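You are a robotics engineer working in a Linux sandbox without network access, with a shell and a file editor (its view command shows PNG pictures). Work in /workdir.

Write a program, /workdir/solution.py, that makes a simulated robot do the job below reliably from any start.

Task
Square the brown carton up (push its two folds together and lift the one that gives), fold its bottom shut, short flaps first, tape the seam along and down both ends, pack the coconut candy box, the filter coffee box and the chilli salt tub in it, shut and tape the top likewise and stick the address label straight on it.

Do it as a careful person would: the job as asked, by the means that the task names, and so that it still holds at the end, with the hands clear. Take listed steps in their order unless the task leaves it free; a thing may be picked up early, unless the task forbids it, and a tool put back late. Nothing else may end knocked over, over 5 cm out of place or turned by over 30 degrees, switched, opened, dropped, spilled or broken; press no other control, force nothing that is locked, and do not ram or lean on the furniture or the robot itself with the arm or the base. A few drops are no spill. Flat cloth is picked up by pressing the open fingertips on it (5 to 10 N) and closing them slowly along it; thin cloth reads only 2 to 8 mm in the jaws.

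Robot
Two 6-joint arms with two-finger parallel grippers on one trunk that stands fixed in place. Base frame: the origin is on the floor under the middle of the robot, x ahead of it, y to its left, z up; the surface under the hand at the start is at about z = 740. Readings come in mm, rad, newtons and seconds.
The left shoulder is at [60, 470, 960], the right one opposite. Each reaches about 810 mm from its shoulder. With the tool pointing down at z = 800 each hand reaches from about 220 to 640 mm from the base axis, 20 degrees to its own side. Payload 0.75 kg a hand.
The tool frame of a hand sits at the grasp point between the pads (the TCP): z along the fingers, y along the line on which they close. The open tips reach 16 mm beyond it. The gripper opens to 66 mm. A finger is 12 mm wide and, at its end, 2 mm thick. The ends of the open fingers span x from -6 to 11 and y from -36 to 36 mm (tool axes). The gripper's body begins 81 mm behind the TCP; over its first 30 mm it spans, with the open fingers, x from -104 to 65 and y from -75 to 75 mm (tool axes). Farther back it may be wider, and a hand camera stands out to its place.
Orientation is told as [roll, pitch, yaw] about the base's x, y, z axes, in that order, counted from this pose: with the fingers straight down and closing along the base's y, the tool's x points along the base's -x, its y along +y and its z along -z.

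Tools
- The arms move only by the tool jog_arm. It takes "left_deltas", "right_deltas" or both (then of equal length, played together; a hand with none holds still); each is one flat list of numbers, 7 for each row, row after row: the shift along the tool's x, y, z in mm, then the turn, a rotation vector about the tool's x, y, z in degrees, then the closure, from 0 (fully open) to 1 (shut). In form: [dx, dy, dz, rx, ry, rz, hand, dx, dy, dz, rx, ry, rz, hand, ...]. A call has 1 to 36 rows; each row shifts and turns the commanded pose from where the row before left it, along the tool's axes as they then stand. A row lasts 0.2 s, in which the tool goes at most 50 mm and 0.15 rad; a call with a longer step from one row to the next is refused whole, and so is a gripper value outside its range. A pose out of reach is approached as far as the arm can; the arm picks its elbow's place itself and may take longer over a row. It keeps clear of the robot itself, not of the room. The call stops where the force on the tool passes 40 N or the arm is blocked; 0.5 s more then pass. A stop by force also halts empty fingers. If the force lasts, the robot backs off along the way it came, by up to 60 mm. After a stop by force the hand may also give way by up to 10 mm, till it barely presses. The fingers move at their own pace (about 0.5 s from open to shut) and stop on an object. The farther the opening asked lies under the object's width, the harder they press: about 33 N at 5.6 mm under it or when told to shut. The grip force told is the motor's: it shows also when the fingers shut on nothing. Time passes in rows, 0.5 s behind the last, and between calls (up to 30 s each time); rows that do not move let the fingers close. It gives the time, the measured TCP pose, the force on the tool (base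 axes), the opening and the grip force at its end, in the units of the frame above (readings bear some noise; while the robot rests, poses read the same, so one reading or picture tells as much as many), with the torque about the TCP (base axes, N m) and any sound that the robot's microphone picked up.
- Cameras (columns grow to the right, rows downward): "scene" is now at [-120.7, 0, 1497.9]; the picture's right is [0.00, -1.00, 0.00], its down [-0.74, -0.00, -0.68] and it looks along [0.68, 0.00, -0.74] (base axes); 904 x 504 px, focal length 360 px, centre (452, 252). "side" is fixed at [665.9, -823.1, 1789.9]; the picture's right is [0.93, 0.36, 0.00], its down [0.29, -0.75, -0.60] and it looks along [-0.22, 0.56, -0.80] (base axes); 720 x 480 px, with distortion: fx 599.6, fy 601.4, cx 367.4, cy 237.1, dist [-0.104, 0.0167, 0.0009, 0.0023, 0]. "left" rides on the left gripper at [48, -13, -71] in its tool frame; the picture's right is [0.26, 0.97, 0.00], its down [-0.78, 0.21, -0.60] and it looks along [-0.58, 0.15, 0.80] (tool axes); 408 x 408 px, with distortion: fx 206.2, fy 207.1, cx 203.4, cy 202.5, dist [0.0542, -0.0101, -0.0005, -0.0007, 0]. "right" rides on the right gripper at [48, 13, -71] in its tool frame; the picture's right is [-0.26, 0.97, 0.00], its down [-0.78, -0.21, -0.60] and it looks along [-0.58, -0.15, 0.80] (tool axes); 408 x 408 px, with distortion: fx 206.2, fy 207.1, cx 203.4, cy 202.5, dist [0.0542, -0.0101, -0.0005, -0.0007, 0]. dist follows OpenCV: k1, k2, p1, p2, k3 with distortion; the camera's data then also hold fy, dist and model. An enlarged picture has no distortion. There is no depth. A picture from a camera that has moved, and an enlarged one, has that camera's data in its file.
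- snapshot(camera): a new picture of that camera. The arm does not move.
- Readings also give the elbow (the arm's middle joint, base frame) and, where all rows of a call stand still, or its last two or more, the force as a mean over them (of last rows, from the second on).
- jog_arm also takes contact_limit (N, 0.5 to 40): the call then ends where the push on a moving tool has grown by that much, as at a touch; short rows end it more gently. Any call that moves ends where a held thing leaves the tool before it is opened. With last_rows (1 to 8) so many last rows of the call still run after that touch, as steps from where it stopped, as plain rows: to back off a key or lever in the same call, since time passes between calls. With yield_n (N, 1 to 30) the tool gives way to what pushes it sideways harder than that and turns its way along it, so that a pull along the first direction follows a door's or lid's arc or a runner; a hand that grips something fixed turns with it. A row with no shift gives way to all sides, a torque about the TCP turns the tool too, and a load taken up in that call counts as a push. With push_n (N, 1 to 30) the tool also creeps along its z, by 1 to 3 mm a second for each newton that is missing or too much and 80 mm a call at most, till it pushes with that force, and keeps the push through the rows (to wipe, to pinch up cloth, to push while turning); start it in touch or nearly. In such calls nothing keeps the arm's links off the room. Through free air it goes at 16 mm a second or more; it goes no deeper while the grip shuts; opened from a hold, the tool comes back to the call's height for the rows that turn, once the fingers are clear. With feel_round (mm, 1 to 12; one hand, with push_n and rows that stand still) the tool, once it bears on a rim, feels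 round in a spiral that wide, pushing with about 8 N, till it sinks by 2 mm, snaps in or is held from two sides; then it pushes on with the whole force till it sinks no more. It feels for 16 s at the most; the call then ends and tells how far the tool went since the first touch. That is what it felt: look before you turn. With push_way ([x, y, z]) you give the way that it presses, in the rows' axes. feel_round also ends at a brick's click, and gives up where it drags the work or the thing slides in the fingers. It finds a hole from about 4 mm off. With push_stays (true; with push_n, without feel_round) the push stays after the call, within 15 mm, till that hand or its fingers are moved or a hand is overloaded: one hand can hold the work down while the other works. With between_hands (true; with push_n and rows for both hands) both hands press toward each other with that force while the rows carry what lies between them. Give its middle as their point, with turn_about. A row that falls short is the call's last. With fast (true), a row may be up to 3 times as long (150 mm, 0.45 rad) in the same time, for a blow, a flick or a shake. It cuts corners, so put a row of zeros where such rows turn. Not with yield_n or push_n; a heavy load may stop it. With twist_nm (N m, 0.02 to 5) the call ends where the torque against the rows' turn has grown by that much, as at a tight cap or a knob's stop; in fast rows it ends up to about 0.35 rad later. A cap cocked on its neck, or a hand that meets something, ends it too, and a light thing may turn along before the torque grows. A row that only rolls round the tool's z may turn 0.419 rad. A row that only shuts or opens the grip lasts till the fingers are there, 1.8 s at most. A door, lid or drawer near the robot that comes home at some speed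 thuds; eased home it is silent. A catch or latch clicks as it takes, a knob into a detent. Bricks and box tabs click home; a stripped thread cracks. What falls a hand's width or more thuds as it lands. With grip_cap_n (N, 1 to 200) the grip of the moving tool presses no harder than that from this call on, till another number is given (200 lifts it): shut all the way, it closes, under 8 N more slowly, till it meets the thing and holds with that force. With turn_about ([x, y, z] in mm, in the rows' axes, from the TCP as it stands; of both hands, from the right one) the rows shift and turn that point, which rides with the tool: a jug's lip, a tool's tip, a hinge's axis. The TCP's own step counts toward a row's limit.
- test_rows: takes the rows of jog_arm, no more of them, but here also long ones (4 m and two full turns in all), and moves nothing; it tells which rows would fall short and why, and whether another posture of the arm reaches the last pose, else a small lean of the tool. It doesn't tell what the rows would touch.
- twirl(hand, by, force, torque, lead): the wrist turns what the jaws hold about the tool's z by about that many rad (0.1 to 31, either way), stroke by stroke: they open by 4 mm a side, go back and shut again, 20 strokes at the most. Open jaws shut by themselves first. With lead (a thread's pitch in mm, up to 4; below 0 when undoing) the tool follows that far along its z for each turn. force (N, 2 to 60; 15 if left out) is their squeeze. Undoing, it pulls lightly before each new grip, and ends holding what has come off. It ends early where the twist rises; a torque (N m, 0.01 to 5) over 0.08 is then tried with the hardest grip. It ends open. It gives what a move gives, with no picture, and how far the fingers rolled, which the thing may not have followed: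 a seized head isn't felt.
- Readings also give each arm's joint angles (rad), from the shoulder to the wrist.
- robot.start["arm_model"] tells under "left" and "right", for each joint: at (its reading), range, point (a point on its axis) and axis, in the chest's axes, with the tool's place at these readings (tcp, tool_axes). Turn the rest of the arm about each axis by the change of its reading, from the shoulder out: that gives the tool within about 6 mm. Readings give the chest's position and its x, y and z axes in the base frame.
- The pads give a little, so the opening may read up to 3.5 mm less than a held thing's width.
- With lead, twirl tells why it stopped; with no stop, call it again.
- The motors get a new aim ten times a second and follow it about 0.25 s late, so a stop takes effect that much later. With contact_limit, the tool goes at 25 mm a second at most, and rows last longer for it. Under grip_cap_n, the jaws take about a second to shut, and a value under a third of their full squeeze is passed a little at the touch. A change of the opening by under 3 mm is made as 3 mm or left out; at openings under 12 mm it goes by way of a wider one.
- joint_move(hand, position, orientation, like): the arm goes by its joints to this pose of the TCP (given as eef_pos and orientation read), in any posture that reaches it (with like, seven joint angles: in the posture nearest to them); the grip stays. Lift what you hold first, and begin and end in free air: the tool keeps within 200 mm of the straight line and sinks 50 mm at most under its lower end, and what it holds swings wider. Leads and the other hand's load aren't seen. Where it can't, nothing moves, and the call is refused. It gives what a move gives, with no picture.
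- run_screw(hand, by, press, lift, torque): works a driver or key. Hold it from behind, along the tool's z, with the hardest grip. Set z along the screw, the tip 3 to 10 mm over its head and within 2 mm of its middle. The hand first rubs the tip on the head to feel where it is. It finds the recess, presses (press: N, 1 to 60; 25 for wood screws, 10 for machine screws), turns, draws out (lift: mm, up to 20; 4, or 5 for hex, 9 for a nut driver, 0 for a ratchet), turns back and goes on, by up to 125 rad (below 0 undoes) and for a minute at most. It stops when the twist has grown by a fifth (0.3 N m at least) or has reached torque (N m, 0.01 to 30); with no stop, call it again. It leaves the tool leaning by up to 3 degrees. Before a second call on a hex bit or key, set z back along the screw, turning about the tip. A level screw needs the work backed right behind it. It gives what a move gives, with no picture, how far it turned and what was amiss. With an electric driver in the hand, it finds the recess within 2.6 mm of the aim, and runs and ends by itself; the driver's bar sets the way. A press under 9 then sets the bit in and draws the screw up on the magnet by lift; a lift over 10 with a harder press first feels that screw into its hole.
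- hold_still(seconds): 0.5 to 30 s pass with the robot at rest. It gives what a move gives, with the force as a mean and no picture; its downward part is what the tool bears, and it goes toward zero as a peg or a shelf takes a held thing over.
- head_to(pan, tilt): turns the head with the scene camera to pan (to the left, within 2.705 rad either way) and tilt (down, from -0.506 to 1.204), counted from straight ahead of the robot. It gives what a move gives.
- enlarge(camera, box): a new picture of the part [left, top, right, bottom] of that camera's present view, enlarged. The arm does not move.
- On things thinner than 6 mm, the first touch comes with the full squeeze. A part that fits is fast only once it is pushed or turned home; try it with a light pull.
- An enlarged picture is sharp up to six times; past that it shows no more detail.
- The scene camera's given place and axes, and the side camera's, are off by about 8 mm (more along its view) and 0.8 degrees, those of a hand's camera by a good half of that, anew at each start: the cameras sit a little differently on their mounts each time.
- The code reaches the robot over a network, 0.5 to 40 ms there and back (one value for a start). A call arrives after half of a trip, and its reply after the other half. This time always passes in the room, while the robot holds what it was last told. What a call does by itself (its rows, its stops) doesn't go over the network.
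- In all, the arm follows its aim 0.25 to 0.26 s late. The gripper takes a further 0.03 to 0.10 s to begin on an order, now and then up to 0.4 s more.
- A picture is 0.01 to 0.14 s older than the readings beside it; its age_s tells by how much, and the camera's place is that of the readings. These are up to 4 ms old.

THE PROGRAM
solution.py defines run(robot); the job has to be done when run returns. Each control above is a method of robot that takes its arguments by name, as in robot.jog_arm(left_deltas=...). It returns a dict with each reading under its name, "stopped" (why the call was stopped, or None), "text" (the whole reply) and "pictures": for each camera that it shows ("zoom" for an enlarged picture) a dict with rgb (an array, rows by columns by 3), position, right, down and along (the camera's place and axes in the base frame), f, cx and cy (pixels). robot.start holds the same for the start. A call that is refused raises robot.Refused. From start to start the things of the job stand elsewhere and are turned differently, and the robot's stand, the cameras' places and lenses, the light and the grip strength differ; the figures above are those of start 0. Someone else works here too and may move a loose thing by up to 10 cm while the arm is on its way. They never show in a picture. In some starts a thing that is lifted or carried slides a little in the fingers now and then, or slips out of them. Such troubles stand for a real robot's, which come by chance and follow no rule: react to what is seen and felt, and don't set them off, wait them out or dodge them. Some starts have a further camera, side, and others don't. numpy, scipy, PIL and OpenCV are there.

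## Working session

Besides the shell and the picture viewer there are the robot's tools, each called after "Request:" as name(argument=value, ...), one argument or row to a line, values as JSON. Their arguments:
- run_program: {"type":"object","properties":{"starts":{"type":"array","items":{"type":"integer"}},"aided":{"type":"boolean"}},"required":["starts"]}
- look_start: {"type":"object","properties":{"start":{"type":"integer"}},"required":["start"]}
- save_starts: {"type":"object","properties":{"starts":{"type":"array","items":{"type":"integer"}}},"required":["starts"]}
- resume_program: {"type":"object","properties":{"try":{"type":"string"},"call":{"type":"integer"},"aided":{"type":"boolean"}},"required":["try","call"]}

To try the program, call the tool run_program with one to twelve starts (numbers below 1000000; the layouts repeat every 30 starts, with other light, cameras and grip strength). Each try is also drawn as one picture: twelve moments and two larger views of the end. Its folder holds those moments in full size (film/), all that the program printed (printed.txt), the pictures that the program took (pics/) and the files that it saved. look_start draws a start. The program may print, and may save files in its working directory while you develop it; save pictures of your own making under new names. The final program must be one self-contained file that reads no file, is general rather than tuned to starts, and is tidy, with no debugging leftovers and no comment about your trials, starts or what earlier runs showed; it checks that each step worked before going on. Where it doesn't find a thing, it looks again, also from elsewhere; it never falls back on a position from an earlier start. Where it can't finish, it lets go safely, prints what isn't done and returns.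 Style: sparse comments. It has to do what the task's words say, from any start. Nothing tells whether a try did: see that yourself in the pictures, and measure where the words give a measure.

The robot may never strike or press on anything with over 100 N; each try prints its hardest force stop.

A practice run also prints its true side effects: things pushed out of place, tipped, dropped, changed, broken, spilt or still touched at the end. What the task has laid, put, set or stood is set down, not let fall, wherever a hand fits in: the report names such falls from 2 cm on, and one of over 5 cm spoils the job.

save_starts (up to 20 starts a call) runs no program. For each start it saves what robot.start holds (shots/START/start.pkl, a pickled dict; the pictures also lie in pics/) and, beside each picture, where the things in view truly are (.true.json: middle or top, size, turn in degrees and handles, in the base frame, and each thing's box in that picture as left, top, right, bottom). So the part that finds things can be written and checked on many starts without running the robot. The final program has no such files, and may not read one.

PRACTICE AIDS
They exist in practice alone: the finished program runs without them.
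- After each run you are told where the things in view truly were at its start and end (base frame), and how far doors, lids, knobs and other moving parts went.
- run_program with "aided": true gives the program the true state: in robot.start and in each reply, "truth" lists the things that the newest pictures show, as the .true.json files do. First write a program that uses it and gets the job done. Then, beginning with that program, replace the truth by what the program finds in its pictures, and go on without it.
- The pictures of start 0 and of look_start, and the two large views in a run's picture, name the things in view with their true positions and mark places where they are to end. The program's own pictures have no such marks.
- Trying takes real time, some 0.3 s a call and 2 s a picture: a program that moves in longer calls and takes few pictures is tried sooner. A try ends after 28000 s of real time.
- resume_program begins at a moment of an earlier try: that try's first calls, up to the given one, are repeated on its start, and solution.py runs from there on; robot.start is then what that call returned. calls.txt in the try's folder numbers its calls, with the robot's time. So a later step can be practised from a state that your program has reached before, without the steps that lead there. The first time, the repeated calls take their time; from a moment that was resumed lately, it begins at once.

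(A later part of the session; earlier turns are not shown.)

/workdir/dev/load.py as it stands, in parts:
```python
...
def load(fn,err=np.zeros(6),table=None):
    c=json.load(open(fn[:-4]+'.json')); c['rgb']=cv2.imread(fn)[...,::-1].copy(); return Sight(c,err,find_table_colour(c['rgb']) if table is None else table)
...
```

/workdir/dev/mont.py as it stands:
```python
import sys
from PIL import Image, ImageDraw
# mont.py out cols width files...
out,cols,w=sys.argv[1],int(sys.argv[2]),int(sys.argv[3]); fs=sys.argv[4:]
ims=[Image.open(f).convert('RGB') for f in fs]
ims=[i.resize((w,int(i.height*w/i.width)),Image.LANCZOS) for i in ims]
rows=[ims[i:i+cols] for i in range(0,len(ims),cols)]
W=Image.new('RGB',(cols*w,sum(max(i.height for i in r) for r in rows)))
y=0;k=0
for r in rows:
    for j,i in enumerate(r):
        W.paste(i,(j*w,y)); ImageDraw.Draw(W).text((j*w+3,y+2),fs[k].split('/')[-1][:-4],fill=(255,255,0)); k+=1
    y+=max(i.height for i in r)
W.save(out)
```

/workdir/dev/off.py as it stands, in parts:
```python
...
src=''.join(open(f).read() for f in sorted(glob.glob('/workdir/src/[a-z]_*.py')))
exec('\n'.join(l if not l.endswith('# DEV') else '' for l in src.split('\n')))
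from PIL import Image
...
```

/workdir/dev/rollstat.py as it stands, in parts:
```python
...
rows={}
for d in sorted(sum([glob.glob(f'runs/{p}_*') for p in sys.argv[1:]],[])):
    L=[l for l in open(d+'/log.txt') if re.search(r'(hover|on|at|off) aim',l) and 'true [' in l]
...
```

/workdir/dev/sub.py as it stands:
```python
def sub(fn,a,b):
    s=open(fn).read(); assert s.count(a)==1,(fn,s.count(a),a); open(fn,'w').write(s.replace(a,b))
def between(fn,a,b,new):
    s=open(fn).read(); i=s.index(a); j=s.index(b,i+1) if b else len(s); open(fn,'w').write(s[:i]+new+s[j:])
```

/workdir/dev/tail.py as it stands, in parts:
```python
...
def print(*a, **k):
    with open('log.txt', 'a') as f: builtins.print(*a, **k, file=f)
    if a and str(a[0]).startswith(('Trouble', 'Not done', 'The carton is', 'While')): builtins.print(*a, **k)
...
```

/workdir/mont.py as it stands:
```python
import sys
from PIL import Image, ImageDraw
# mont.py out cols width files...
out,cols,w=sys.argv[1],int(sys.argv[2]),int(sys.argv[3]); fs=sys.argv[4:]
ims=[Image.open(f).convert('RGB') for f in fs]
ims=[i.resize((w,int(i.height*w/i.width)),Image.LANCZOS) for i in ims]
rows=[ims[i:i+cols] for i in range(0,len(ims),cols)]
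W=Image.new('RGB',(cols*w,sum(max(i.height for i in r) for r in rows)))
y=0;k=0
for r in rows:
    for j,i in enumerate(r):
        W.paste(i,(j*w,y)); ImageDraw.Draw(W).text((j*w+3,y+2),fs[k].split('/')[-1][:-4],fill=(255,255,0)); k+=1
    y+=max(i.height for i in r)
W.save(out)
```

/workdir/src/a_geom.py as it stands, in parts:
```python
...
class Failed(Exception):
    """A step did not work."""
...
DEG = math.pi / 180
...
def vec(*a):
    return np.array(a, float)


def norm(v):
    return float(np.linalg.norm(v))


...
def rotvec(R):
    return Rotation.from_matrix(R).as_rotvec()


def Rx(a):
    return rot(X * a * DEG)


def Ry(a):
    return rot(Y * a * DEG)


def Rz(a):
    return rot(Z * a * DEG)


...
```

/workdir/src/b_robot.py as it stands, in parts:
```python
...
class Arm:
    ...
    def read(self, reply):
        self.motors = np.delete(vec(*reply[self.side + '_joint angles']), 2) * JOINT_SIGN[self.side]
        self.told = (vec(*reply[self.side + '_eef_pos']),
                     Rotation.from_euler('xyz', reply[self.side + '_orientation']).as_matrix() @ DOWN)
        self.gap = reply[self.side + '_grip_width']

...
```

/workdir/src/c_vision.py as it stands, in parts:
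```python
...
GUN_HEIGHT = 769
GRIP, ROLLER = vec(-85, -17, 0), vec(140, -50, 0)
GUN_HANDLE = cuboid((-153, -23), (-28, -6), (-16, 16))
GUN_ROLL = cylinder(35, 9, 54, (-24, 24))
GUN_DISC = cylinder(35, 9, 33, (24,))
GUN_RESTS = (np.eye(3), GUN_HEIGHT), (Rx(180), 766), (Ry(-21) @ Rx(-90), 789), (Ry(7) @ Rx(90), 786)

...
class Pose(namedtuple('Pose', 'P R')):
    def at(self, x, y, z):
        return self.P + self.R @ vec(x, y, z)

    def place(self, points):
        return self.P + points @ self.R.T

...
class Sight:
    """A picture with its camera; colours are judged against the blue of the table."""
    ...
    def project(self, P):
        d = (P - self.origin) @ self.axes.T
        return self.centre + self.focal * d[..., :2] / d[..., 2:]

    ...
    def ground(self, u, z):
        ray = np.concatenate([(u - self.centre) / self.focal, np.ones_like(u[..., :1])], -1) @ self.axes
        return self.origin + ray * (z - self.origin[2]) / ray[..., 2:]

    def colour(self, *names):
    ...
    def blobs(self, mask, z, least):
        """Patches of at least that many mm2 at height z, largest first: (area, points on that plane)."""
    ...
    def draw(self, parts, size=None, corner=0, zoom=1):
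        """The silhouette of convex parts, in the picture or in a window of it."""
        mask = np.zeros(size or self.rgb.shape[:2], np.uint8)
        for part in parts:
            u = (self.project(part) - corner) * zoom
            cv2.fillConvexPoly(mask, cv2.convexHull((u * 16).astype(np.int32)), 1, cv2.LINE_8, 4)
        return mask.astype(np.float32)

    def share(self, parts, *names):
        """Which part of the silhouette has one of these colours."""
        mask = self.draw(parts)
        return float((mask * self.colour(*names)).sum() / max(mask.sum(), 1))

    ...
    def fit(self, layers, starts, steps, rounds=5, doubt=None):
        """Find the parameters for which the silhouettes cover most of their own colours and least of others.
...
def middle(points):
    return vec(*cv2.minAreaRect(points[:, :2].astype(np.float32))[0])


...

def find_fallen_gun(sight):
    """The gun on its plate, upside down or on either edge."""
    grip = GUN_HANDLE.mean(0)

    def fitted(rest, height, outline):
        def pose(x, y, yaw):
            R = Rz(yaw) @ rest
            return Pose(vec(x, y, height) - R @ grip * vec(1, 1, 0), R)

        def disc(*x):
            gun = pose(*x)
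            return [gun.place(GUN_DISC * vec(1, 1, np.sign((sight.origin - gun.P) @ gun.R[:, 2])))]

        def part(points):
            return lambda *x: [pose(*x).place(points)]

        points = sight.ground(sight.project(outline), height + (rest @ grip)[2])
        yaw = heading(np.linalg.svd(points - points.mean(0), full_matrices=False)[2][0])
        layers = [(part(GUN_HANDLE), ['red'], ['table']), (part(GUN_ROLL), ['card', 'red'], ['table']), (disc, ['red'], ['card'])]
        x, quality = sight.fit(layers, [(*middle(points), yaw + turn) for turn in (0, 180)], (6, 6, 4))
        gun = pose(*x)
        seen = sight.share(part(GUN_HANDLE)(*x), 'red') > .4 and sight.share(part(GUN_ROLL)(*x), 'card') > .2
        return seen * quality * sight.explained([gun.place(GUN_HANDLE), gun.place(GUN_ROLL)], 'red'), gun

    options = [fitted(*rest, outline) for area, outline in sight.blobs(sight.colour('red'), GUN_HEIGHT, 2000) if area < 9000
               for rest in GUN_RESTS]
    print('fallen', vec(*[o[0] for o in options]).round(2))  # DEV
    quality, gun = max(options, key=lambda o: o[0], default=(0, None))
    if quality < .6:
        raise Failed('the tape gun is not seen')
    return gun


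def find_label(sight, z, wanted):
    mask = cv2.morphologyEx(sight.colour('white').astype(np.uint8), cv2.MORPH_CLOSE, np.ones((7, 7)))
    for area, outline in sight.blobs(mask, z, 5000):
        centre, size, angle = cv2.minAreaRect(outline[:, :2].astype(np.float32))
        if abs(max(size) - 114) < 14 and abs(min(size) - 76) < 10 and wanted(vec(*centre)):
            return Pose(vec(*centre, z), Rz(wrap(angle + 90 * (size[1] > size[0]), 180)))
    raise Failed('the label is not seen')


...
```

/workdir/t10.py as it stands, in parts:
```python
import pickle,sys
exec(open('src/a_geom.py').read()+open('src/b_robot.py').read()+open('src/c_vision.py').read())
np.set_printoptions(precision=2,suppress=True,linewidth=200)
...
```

```bash
cd /workdir && for s in 60 65 72; do echo == $s; grep -E "DROP|TRUE|fallen|held gun|back|STOP|FAILED" runs/091_start$s/log.txt | sed 's/^.*fallen/fallen/' | cut -c1-130 | awk '!s[substr($0,1,4) substr($0,9,30)]++' | head -28; done; python3 - <<'E'
import glob,pickle
from PIL import Image
fs=[]
for s in (60,65,72):
    seen=set()
    for f in sorted(glob.glob(f'/workdir/runs/091_start{s}/fallen*.pkl'),key=lambda f:int(f.split('fallen')[1][:-4])):
        d=pickle.load(open(f,'rb')); k=tuple((d[3]/8).round())
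        if k in seen: continue
        seen.add(k); o=f'/tmp/f{s}_{f.split("fallen")[1][:-4]}.png'; Image.fromarray(d[0]['rgb']).save(o); fs.append(o)
import os; os.system('cd /workdir; python3 mont.py /tmp/m.png 3 500 '+' '.join(fs))
E
```

```text
== 60
held gun [-20 7.5 -1.2] 0.94 [-80.7 -36.8 223.9] | true roller in tool [-89 -29.8 218.9] turn [0.5 -19.6 -1.3]
held gun [12.5 4.5 -5.1] 0.92 [44.5 -36.9 229.4] | true roller in tool [35 -29.8 235] turn [0.3 12.2 -1.5]
DROP 0 [449 -519 831]
fallen [0 0 0 0 0.57 0 0.85 0.9]
TRUE 72 [366 -315 798] yaw -56 up [0.33 -0.94 0.02] seen (array([46, -70, -6]), 168)
fallen [0.97 0.76 0.72 0.72 0 0 0.62 0.76]
TRUE 80 [267 -373 769] yaw -103 up [0 0 1] seen (array([-2, -8, 0]), 0)
STOP 88 stopped in row 6 (right hand): the held thing left the tool; the commanded pose is now the measured one
  FAILED call 89 t 105 l [1 0 -9] F[0 0 0] w66 r [0 0 0] F[-1 1 1] w0  ['go:275', 'play:394', 'check_hold:291']
fallen [0 0 0 0 0.97 0.76 0.75 0.73 0 0 0.68 0.78]
TRUE 96 [258 -364 769] yaw -98 up [0 0 1] seen (array([-1, -8, 0]), 1)
held gun [-20 0 -4] 0.95 [-81 -36.7 216.8] | true roller in tool [-88.3 -29.3 214] turn [0.1 -19.2 -0.2]
held gun [12.8 0.4 -7.8] 0.93 [42 -36.8 225.2] | true roller in tool [29.1 -29.3 230.2] turn [-0.2 12.3 -5.6]
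DROP 2 [439 -519 859]
fallen [0 0 0 0 0.03 0.13 0.29 0.13]
fallen [0 0 0 0 0.03 0.14 0.3 0]
fallen [0 0 0 0]
fallen [0 0 0 0 0 0 0 0 0.06 0.17 0.31 0]
TRUE 129 [459 -499 827] yaw -85 up [-0.93 0.36 0] seen None
fallen [0 0 0 0 0.67 0.79 0.61 0.55]
TRUE 137 [609 -502 767] yaw -127 up [0.06 0.04 -1] seen (array([-10, -8, 5]), 6)
  FAILED call 138 t 158 l [0 0 -8] F[0 0 0] w66 r [3 -1 -15] F[0 -1 -5] w0 ['thud'] | true [422 -154 746] 28.0 tilt 0 wall 2.0 bot
fallen [0 0 0 0 0.68 0.79 0.61 0.55]
  FAILED call 144 t 158 l [0 0 -8] F[0 0 0] w66 r [3 -1 -15] F[0 -1 -5] w0 | true [422 -154 746] 28.0 tilt 0 wall 2.0 bot [0, 0, 0
  FAILED call 150 t 158 l [0 0 -8] F[0 0 0] w66 r [3 -1 -15] F[0 -1 -5] w0 | true [422 -154 746] 28.0 tilt 0 wall 2.0 bot [0, 0, 0
  FAILED call 156 t 158 l [0 0 -8] F[0 0 0] w66 r [3 -1 -15] F[0 -1 -5] w0 | true [422 -154 746] 28.0 tilt 0 wall 2.0 bot [0, 0, 0
  FAILED call 162 t 158 l [0 0 -8] F[0 0 0] w66 r [3 -1 -15] F[0 -1 -5] w0 | true [422 -154 746] 28.0 tilt 0 wall 2.0 bot [0, 0, 0
  FAILED call 168 t 158 l [0 0 -8] F[0 0 0] w66 r [3 -1 -15] F[0 -1 -5] w0 | true [422 -154 746] 28.0 tilt 0 wall 2.0 bot [0, 0, 0
== 65
held gun [-18.8 9 -6.2] 0.95 [-81.5 -36.9 227] | true roller in tool [-81.9 -33.7 221.7] turn [0.8 -19.4 -3.3]
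held gun [10 14.2 -8.7] 0.96 [32.9 -37.1 241] | true roller in tool [37.4 -32.1 237.7] turn [-0.1 10.3 1.9]
DROP 0 [473 -509 795]
fallen [0.22 0.23 1 0.9]
TRUE 77 [447 -487 789] yaw -36 up [0.35 -0.94 0] seen (array([1, 2, 0]), 1)
fallen [0.99 0 0.58 0.71 0 0 0 0 0.99 0 0.57 0.63]
TRUE 85 [366 -583 769] yaw -55 up [0 0 1] seen (array([2, 0, 0]), 0)
held gun [-18.8 5.2 -5.1] 0.95 [-79.1 -36.8 223.4] | true roller in tool [-74.6 -33.5 218.5] turn [-0.3 -19 2.3]
held gun [7 8.6 -8.1] 0.96 [20.3 -37 237.3] | true roller in tool [19.4 -31.7 233.5] turn [-0.3 6.5 -3]
held gun [23.5 12.4 -10.2] 0.92 [84.5 -36.8 223.1] | true roller in tool [91.6 -33.8 218.1] turn [1 24.2 4.2]
DROP 1 [405 -459 845]
fallen []
fallen [0 0 0 0 0.67 0.78 0 0.92]
TRUE 111 [401 -469 992] yaw 93 up [-0.92 0.39 -0.02] seen (array([-52, 437, -284]), 128)
fallen [0.66 0.78 0.98 0.96]
  FAILED call 120 t 141 l [1 0 -7] F[0 0 -1] w66 r [1 2 -12] F[0 1 -5] w0 | true [458 -162 746] -6.0 tilt 0 wall 2.0 bot [0, 0, 0,
fallen [0 0 0 0 0.67 0.78 0.93 0.91]
fallen [0.65 0.78 0.97 0.96]
  FAILED call 135 t 151 l [1 0 -7] F[0 0 0] w66 r [2 2 -12] F[1 1 -4] w0 | true [458 -162 746] -6.0 tilt 0 wall 2.0 bot [0, 0, 0, 
fallen [0 0 0 0 0.67 0.78 0.92 0.92]
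fallen [0.65 0.78 0.97 0.95]
  FAILED call 150 t 162 l [0 0 -7] F[0 -1 0] w66 r [1 2 -12] F[0 2 -5] w0 | true [458 -162 746] -6.0 tilt 0 wall 2.0 bot [0, 0, 0,
fallen [0.66 0.78 0.97 0.96]
  FAILED call 165 t 172 l [0 0 -7] F[-1 1 0] w66 r [1 1 -12] F[0 1 -5] w0 | true [458 -162 746] -6.0 tilt 0 wall 2.0 bot [0, 0, 0,
fallen [0 0 0 0 0.67 0.78 0 0.93]
  FAILED call 180 t 182 l [0 0 -7] F[0 -1 -1] w66 r [1 2 -12] F[0 2 -4] w0 | true [458 -162 746] -6.0 tilt 0 wall 2.0 bot [0, 0, 0
fallen [0 0 0 0 0.67 0.78 0.92 0.91]
fallen [0.66 0.78 0.97 0.95]
== 72
held gun [-21 6.8 -6.1] 0.94 [-89.1 -36.8 221.7] | true roller in tool [-76 -33 218.8] turn [0.4 -20.5 1.4]
held gun [15.2 11.2 -9.1] 0.96 [53.1 -37 233.3] | true roller in tool [57.6 -33.5 231.5] turn [0.4 14.4 -2.5]
DROP 0 [430 -524 836]
fallen [0 0 0 0 0.67 0.78 0.96 0 0 0 0 0 0 0 0 0]
TRUE 72 [343 -236 779] yaw -44 up [0.06 0.04 -1] seen (array([6, 3, 1]), 92)
held gun [21 -3.8 13.6] 0.91 [92.9 -36.6 211.9] | true roller in tool [101.9 -31.8 210.6] turn [-0.1 21.4 -2]
held gun [21.8 -2.6 13.2] 0.95 [95.7 -36.6 211.9] | true roller in tool [101.4 -33 209] turn [0.4 21.2 -2.1]
DROP 1 [403 -459 899]
fallen [0 0 0 0 1 0 0.73 0.81 0 0 0 0.76 0 0 0 0 0 0 0 0]
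TRUE 94 [331 -379 777] yaw -103 up [-0.05 -0.01 1] seen (array([14, 1, -13]), 3)
held gun [-42 -17.2 -21.8] 0.94 [-160.8 -35.7 159.8] | true roller in tool [-154.1 -30.8 152.5] turn [3.3 -40.7 -7.5]
held gun [-42 -13.5 -19] 0.94 [-160.5 -35.7 162.6] | true roller in tool [-151.6 -29.4 153.8] turn [2.2 -40.1 -5.3]
held gun [-42 -15 -19.8] 0.95 [-160.3 -35.7 161.5] | true roller in tool [-150.8 -30.8 153.5] turn [2.5 -40.1 -5.1]
held gun [-41.5 -14.6 -20.5] 0.95 [-159.9 -35.7 163] | true roller in tool [-151.6 -29.5 153.8] turn [2.4 -39.9 -5.7]
DROP 2 [579 -384 950]
fallen [0 0 0 0 0.95 0.83 0.68 0.58 0 0 0 0 0 0 0 0 0 0 0 0]
TRUE 124 [385 -532 769] yaw 23 up [0 0 1] seen (array([9, 7, 0]), 1)
held gun [-20.5 8.2 -6.6] 0.94 [-88.3 -36.8 223.9] | true roller in tool [-76.5 -32.3 218.9] turn [0.3 -20.4 1.5]
held gun [14.2 10.1 -9.2] 0.95 [48.6 -37 233.3] | true roller in tool [58.4 -34 230.6] turn [1.2 14.2 2.4]
back [-6.084 0.8029 0] -0.25
held gun [-19.5 5.6 -7] 0.95 [-84 -36.8 222.8] | true roller in tool [-75.8 -31.3 217.9] turn [0.6 -19.5 -1.9]
held gun [12 9 -10] 0.95 [38.7 -37 234.3] | true roller in tool [45.7 -34.4 231.6] turn [0.8 11.4 0.1]
DROP 3 [404 -461 863]
fallen [0 0 0 0 0.78 0 0.93 0.96 0 0 0 0 0 0 0 0]
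TRUE 168 [250 -396 785] yaw 3 up [0.54 -0.82 0.16] seen (array([5, -14, 27]), 172)
fallen [0 0 0 0 0 0 0 0 0 0 0 0 0 0.29 0 0]
fallen [0 0 0 0 0 0 0 0.46 0 0 0 0.77]
TRUE 177 [258 -436 789] yaw -34 up [0.46 -0.77 0.44] seen (array([130, -43, 16]), 148)
```

View /tmp/m.png

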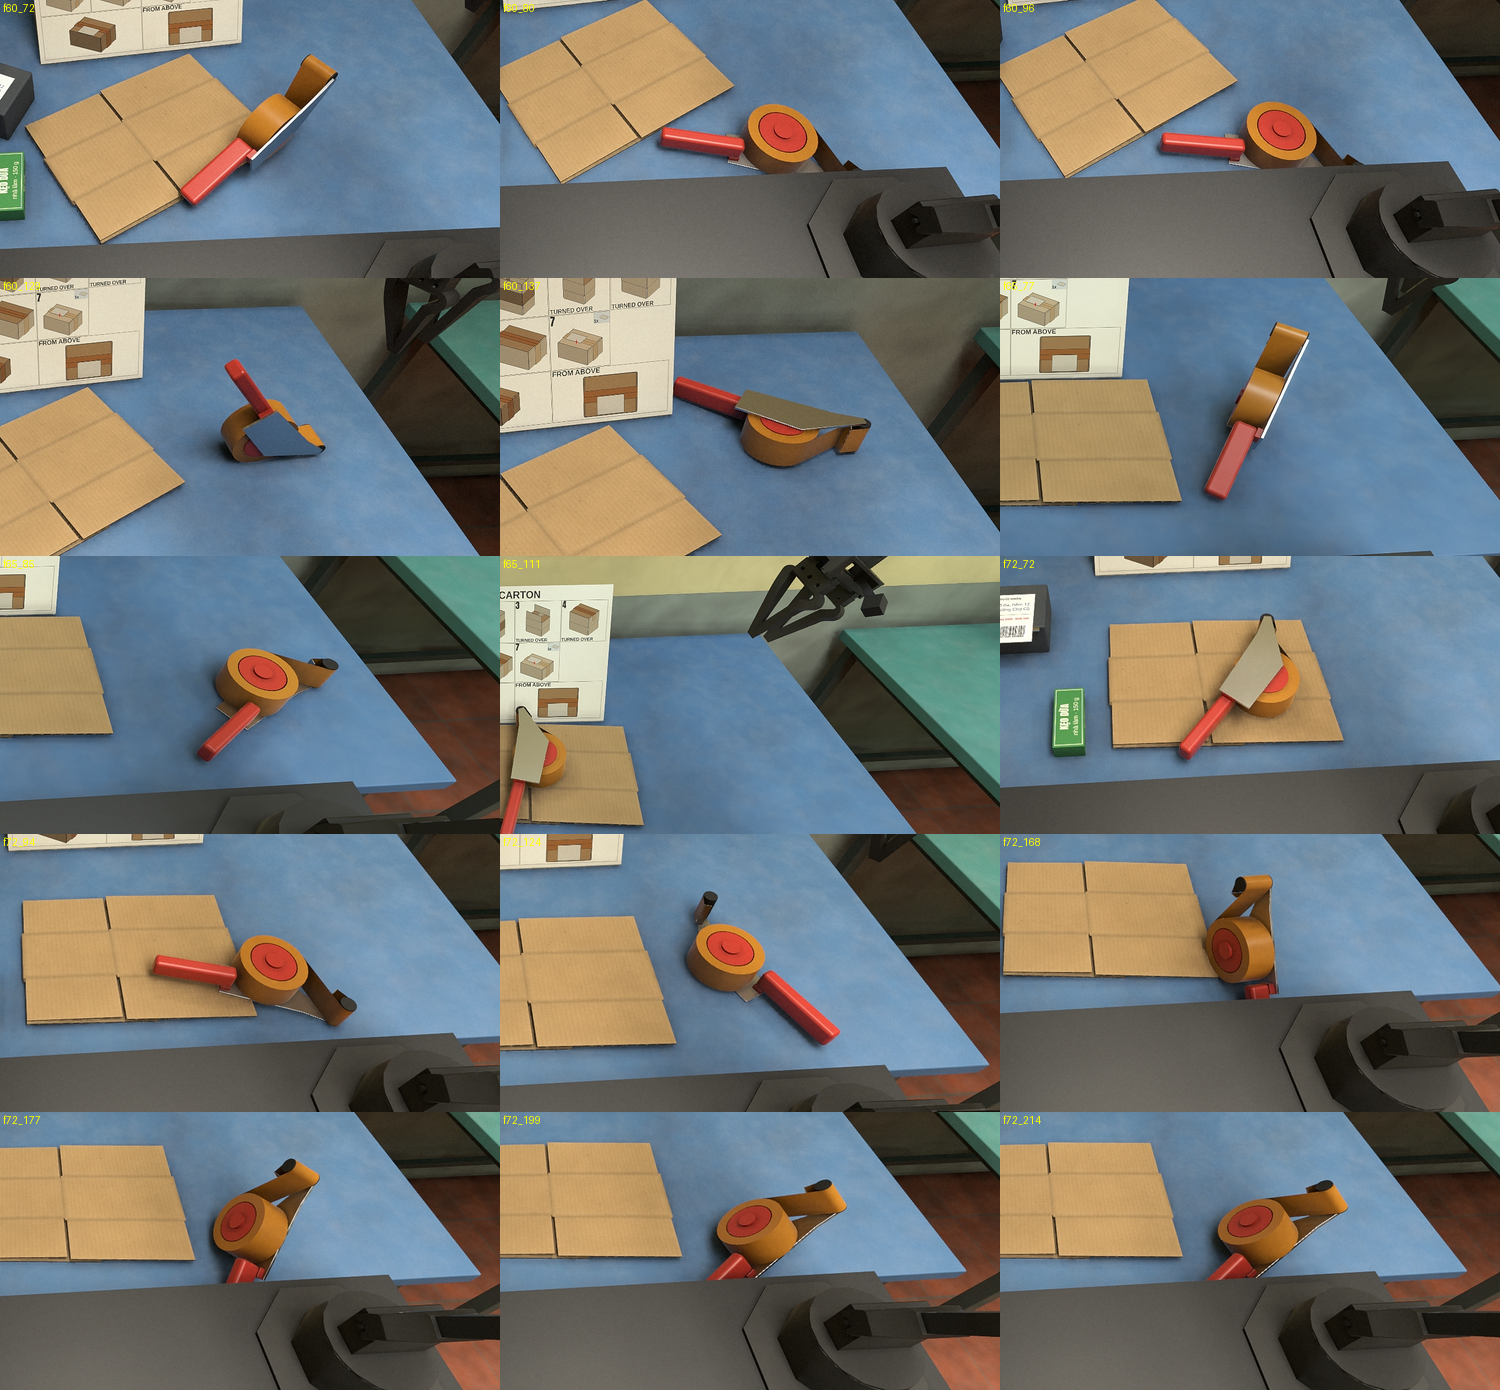

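```bash
cd /workdir && grep -n -E "refused|SHORT|STOP|FAILED|Trouble|While|TRUE|DROP" runs/091_start72/log.txt | sed -n '8,34p' | cut -c1-230; ls runs/091_start72/fail*; python3 mont.py /tmp/m.png 2 700 $(ls runs/091_start72/fail*.png | head -4)
```

```text
28:TRUE 168 [250 -396 785] yaw 3 up [0.54 -0.82 0.16] seen (array([5, -14, 27]), 172)
31:TRUE 177 [258 -436 789] yaw -34 up [0.46 -0.77 0.44] seen (array([130, -43, 16]), 148)
32:refused right [0 -0.35 1.6 -0.3272 0.9289 1.664] [0.8779 -0.5587 2.77 -0.3272 0.9289 1.664] 2
33:refused right [0.4389 -0.4544 2.185 -0.3272 0.9289 1.664] [0.8779 -0.5587 2.77 -0.3272 0.9289 1.664] 1
34:refused right [0.6584 -0.5066 2.478 -0.3272 0.9289 1.664] [0.8779 -0.5587 2.77 -0.3272 0.9289 1.664] 0
35:Trouble joint_move was refused: it found no way there; nothing moved
36:  FAILED call 184 t 250 l [1 0 -8] F[1 0 0] w66 r [0 -1 -3] F[5 2 1] w0 ['thud']  ['enter:344', 'jump:305', 'jump:305']
38:TRUE 191 [258 -436 789] yaw -34 up [0.46 -0.77 0.44] seen (array([1, -14, 11]), 28)
40:TRUE 199 [251 -456 789] yaw -56 up [0.11 0.76 0.64] seen (array([20, -6, 2]), 50)
41:SHORT 204 : row 2 (row 2: the arm would meet the robot's body; short by 24.0 mm and 0.0 rad)
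43:STOP 205 stopped in row 1 (right hand): the arm was blocked (hand on the robot's body); the commanded pose is now the measured one
44:SHORT 205 : row 1 (row 1: the arm would meet the robot's body; short by 46.0 mm and 0.0 rad)
46:SHORT 206 : row 1 (row 1: the arm would meet the robot's body; short by 50.0 mm and 0.017 rad)
48:SHORT 207 : row 1 (row 1: the arm would meet the robot's body; short by 50.0 mm and 0.0 rad)
50:Trouble as far as the arm can: row 1
51:  FAILED call 207 t 277 l [1 0 -8] F[0 0 0] w66 r [0 0 0] F[2 2 0] w58  ['go:275', 'play:401']
53:TRUE 214 [251 -456 788] yaw -57 up [0.36 -0.66 0.66] seen (array([17, -3, 0]), 49)
54:refused right [0 -0.35 1.6 -0.3022 0.9987 2.005] [0.8356 -0.4388 2.671 -0.3022 0.9987 2.005] 2
55:refused right [0.4178 -0.3944 2.136 -0.3022 0.9987 2.005] [0.8356 -0.4388 2.671 -0.3022 0.9987 2.005] 1
56:refused right [0.6267 -0.4166 2.403 -0.3022 0.9987 2.005] [0.8356 -0.4388 2.671 -0.3022 0.9987 2.005] 0
57:Trouble joint_move was refused: it found no way there; nothing moved
58:  FAILED call 221 t 286 l [1 0 -8] F[0 -1 1] w66 r [1 -1 -3] F[6 3 2] w58  ['enter:344', 'jump:305', 'jump:305']
60:TRUE 228 [251 -456 788] yaw -57 up [0.36 -0.66 0.66] seen (array([19, -5, 0]), 49)
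61:refused right [0 -0.35 1.6 -0.3022 0.9987 2.005] [0.8356 -0.4388 2.671 -0.3022 0.9987 2.005] 2
62:refused right [0.4178 -0.3944 2.136 -0.3022 0.9987 2.005] [0.8356 -0.4388 2.671 -0.3022 0.9987 2.005] 1
63:refused right [0.6267 -0.4166 2.403 -0.3022 0.9987 2.005] [0.8356 -0.4388 2.671 -0.3022 0.9987 2.005] 0
64:Trouble joint_move was refused: it found no way there; nothing moved
runs/091_start72/fail185c.png
runs/091_start72/fail185i.png
runs/091_start72/fail208c.png
runs/091_start72/fail208i.png
runs/091_start72/fail222c.png
runs/091_start72/fail222i.png
runs/091_start72/fail236c.png
runs/091_start72/fail236i.png
runs/091_start72/fail250c.png
runs/091_start72/fail250i.png
```

View /tmp/m.png

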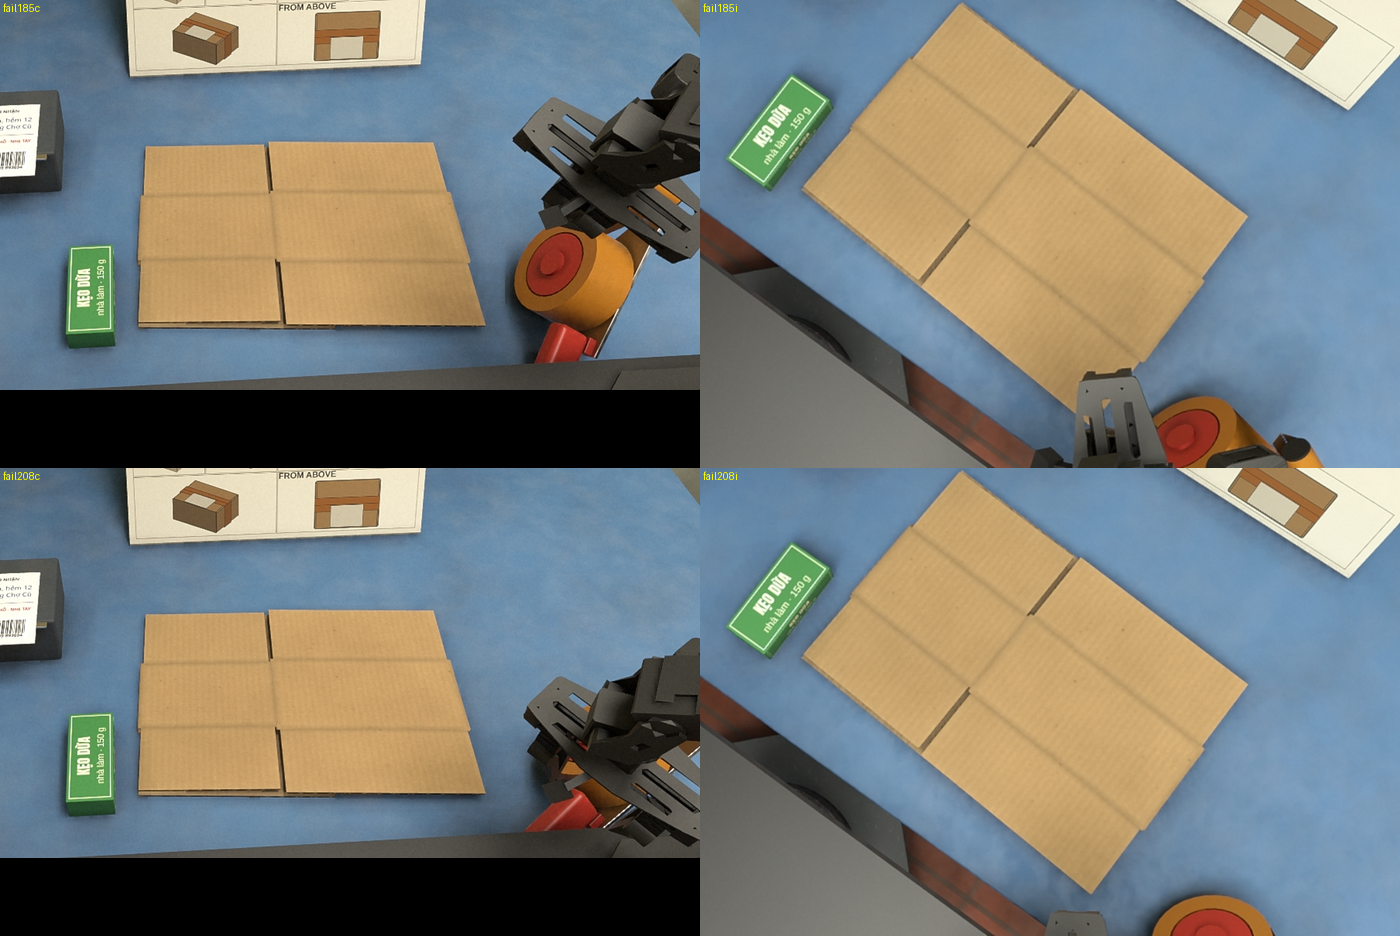

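```bash
cd /workdir && grep -h -E "SHORT|refused" runs/08[2-9]_*/log.txt runs/090_*/log.txt | sed 's/^.*SHORT [0-9]* : //' | cut -c1-130 | sort | uniq -c | sort -rn | head; python3 - <<'E'
exec(open('dev/off.py').read())
for s in (60,65,72):
    seen=set()
    for f in sorted(glob.glob(f'runs/091_start{s}/fallen*.pkl'),key=lambda f:int(f.split('fallen')[1][:-4])):
        pic,err,tc,P,R=pickle.load(open(f,'rb')); k=tuple((P/8).round())
        if k in seen: continue
        seen.add(k); print(f[14:],P,R[2])
E
python3 - <<'E'
import json,glob
import numpy as np
xs=[]
for n in range(30):
    for f in glob.glob(f'/workdir/shots/{n}/**/*.true.json',recursive=True):
        d=json.load(open(f)); d=d if isinstance(d,list) else d.get('things',d)
        g=[t for t in d if 'gun' in t['name']]
        if g: xs.append(g[0]['handles'][0][:2]+[g[0]['yaw']]); break
xs=np.array(xs); print(len(xs),xs.min(0),xs.max(0))
E
```

```text
      1 refused left [0 -0.35 1.6 -1.14 0.6098 1.413] [0 -0.35 1.6 1.143 0.624 -1.514] 2
      1 refused left [0 -0.35 1.6 -1.114 0.6556 1.393] [0 -0.35 1.6 1.146 0.5572 -1.476] 2
      1 refused left [0 -0.35 1.6 -0.7375 0.6468 -1.797] [0 -0.35 1.6 0.4947 -0.9976 1.286] 2
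      1 refused left [0 -0.35 1.6 -0.6677 0.655 -1.934] [0 -0.35 1.6 0.4163 -0.9174 1.308] 2
      1 Trouble taping the top: joint_move was refused: it found no way there; nothing moved.
      1 Trouble standing it bottom up: joint_move was refused: it found no way there; nothing moved.
60/fallen72.pkl [ 366. -315.  798.] [ 0.33 -0.94  0.02]
60/fallen80.pkl [ 267. -373.  769.] [ 0. -0.  1.]
60/fallen96.pkl [ 258. -364.  769.] [ 0. -0.  1.]
60/fallen129.pkl [ 459. -499.  827.] [-0.93  0.36 -0.  ]
60/fallen137.pkl [ 609. -502.  767.] [ 0.06  0.04 -1.  ]
65/fallen77.pkl [ 447. -487.  789.] [ 0.35 -0.94  0.  ]
65/fallen85.pkl [ 366. -583.  769.] [ 0. -0.  1.]
65/fallen111.pkl [ 401. -469.  992.] [-0.92  0.39 -0.02]
72/fallen72.pkl [ 343. -236.  779.] [ 0.06  0.04 -1.  ]
72/fallen94.pkl [ 331. -379.  777.] [-0.05 -0.01  1.  ]
72/fallen124.pkl [ 385. -532.  769.] [ 0. -0.  1.]
72/fallen168.pkl [ 250. -396.  785.] [ 0.54 -0.82  0.16]
72/fallen177.pkl [ 258. -436.  789.] [ 0.46 -0.77  0.44]
72/fallen199.pkl [ 251. -456.  789.] [0.11 0.76 0.64]
72/fallen214.pkl [ 251. -456.  788.] [ 0.36 -0.66  0.66]
1 [ 459. -562.   28.] [ 459. -562.   28.]
```

```bash
cd /workdir && grep -l "Trouble.*joint_move was refused" runs/08[2-9]_*/log.txt runs/090_*/log.txt; python3 - <<'E'
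exec(open('dev/sub.py').read())
f='src/c_vision.py'
sub(f,"(Ry(7) @ Rx(90), 786)","(Ry(56) @ Rx(-90), 827)")
between(f,"def find_fallen_gun(sight):","def find_label",'''def find_fallen_gun(sight):
    """The gun on its plate, upside down, or on edge with its handle down or up."""
    grip = GUN_HANDLE.mean(0)

    def fitted(rest, height, outline):
        def pose(x, y, yaw):
            R = Rz(yaw) @ rest
            return Pose(vec(x, y, height) - R @ grip * vec(1, 1, 0), R)

        def disc(*x):
            gun = pose(*x)
            return [gun.place(GUN_DISC * vec(1, 1, np.sign((sight.origin - gun.P) @ gun.R[:, 2])))]

        handle, roll = ((lambda *x, part=part: [pose(*x).place(part)]) for part in (GUN_HANDLE, GUN_ROLL))
        centre = middle(sight.ground(sight.project(outline), height + (rest @ grip)[2]))
        layers = [(handle, ['red'], ['table', 'card']), (roll, ['card', 'red'], ['table']), (disc, ['red'], ['card'])]
        x, quality = sight.fit(layers, [(*centre, yaw) for yaw in range(0, 360, 30)], (6, 6, 6), 4)
        patch, drawn = sight.draw([outline]), sight.draw(handle(*x))
        overlap = (patch * drawn).sum() / np.maximum(patch, drawn).sum()
        return (sight.share(roll(*x), 'card') > .15) * (quality + overlap) / 2, pose(*x)

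    options = [fitted(*rest, outline) for area, outline in sight.blobs(sight.colour('red'), GUN_HEIGHT, 2000)
               if area < 9000 and middle(outline)[1] < -120 for rest in GUN_RESTS]
    print('fallen', vec(*[o[0] for o in options]).round(2))  # DEV
    quality, gun = max(options, key=lambda o: o[0], default=(0, None))
    if quality < .62:
        raise Failed('the tape gun is not seen')
    return gun


''')
E
cat > dev/falltest.py <<'E'
exec(open('dev/off.py').read().replace("l if not l.endswith('# DEV') else ''","l if not l.endswith('# DEV') or 'fallen' in l else ''"))
for d in sorted(sum([glob.glob(f'runs/{p}_*') for p in sys.argv[1:]],[])):
    seen=set()
    for f in sorted(glob.glob(d+'/fallen*.pkl'),key=lambda f:int(f.split('fallen')[1][:-4])):
        pic,err,tc,P,R=pickle.load(open(f,'rb')); k=tuple((P/8).round())
        if k in seen: continue
        seen.add(k); s=Sight(pic,err,tc); T=Pose(P,R)
        try: g=find_fallen_gun(s); r=((g.at(*GRIP)-T.at(*GRIP)).round(),(g.at(35,9,0)-T.at(35,9,0)).round(),round(norm(rotvec(g.R@R.T))/DEG))
        except Failed: r=None
        print('    ',f[5:],P[2],R[2].round(1),r)
E
python3 dev/falltest.py 091
```

```text
runs/082_start3/log.txt
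runs/085_start18/log.txt
fallen [0.58 0.54 0.49 0.29]
     091_start60/fallen72.pkl 798.0 [ 0.3 -0.9  0. ] None
fallen [0.85 0.66 0.76 0.38 0.   0.   0.   0.   0.48 0.42 0.39 0.72]
     091_start60/fallen80.pkl 769.0 [ 0. -0.  1.] (array([-2., -8., -0.]), array([-3., -8.,  0.]), 1)
fallen [0.82 0.64 0.76 0.4  0.   0.   0.   0.   0.48 0.42 0.41 0.74]
     091_start60/fallen96.pkl 769.0 [ 0. -0.  1.] (array([-0., -9., -0.]), array([-2., -9.,  0.]), 1)
fallen [0.   0.   0.   0.   0.19 0.36 0.39 0.27]
     091_start60/fallen129.pkl 827.0 [-0.9  0.4 -0. ] None
fallen [0.67 0.79 0.66 0.22]
     091_start60/fallen137.pkl 767.0 [ 0.1  0.  -1. ] (array([-9., -7.,  5.]), array([ -4., -12.,  -3.]), 5)
fallen [0.26 0.29 0.88 0.19 0.   0.   0.   0.  ]
     091_start65/fallen77.pkl 789.0 [ 0.4 -0.9  0. ] (array([-1.,  4., -0.]), array([0., 5., 0.]), 1)
fallen [0.49 0.39 0.   0.45 0.95 0.53 0.64 0.3 ]
     091_start65/fallen85.pkl 769.0 [ 0. -0.  1.] (array([ 1.,  1., -0.]), array([1., 1., 0.]), 0)
fallen []
     091_start65/fallen111.pkl 992.0 [-0.9  0.4 -0. ] None
fallen [0.77 0.77 0.72 0.26]
     091_start72/fallen72.pkl 779.0 [ 0.1  0.  -1. ] (array([ 8.,  3., -4.]), array([ 46.,  44., -12.]), 178)
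fallen [0.93 0.67 0.77 0.64 0.48 0.42 0.63 0.56]
     091_start72/fallen94.pkl 777.0 [-0.1 -0.   1. ] (array([ 12.,   0., -13.]), array([11.,  0., -6.]), 3)
fallen [0.92 0.76 0.77 0.16 0.47 0.43 0.34 0.2 ]
     091_start72/fallen124.pkl 769.0 [ 0. -0.  1.] (array([9., 8., 0.]), array([ 8.,  9., -0.]), 1)
fallen [0.   0.   0.   0.   0.34 0.39 0.49 0.33 0.   0.   0.   0.   0.   0.   0.   0.  ]
     091_start72/fallen168.pkl 785.0 [ 0.5 -0.8  0.2] None
fallen [0.   0.   0.   0.   0.38 0.38 0.47 0.28 0.45 0.52 0.56 0.22]
     091_start72/fallen177.pkl 789.0 [ 0.5 -0.8  0.4] None
fallen [0.   0.   0.   0.   0.39 0.4  0.48 0.27 0.57 0.56 0.53 0.28]
     091_start72/fallen199.pkl 789.0 [0.1 0.8 0.6] None
fallen [0.   0.   0.   0.   0.39 0.4  0.48 0.27 0.56 0.56 0.5  0.  ]
     091_start72/fallen214.pkl 788.0 [ 0.4 -0.7  0.7] None
```

```bash
cd /workdir && ls && wc -l src/*.py && cat mk3.sh mkfinal.sh
```

```text
dev
fitk.py
fitlag.py
fitlag2.py
lay.py
mk.sh
mk2.sh
mk3.sh
mkfinal.sh
mont.py
pics
runs
shots
solution.py
src
st.py
stages.txt
stages2.txt
start0
t1.py
t10.py
t11.py
t12.py
t13.py
t2.py
t3.py
t4.py
t5.py
t6.py
t7.py
t8.py
t9.py
tab.py
v
  154 src/a_geom.py
  284 src/b_robot.py
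  377 src/c_vision.py
  164 src/d_start.py
  277 src/e_erect.py
  118 src/f_close.py
  288 src/g_tape.py
  208 src/h_pack.py
  102 src/i_label.py
   47 src/z_run.py
 2019 total
#!/bin/bash
# dev build: ./mk3.sh [extra files]   (lines ending '# FINAL' are left out)
cat src/[a-z]_*.py dev/tail.py "$@" | sed 's/^.*# FINAL$//' > solution.py
python3 -c "import solution"
#!/bin/bash
# final build: drops '# DEV' lines
cat src/[a-z]_*.py | grep -v '# DEV$' | sed 's/  # FINAL$//' > solution.py
python3 -c "import solution"
```

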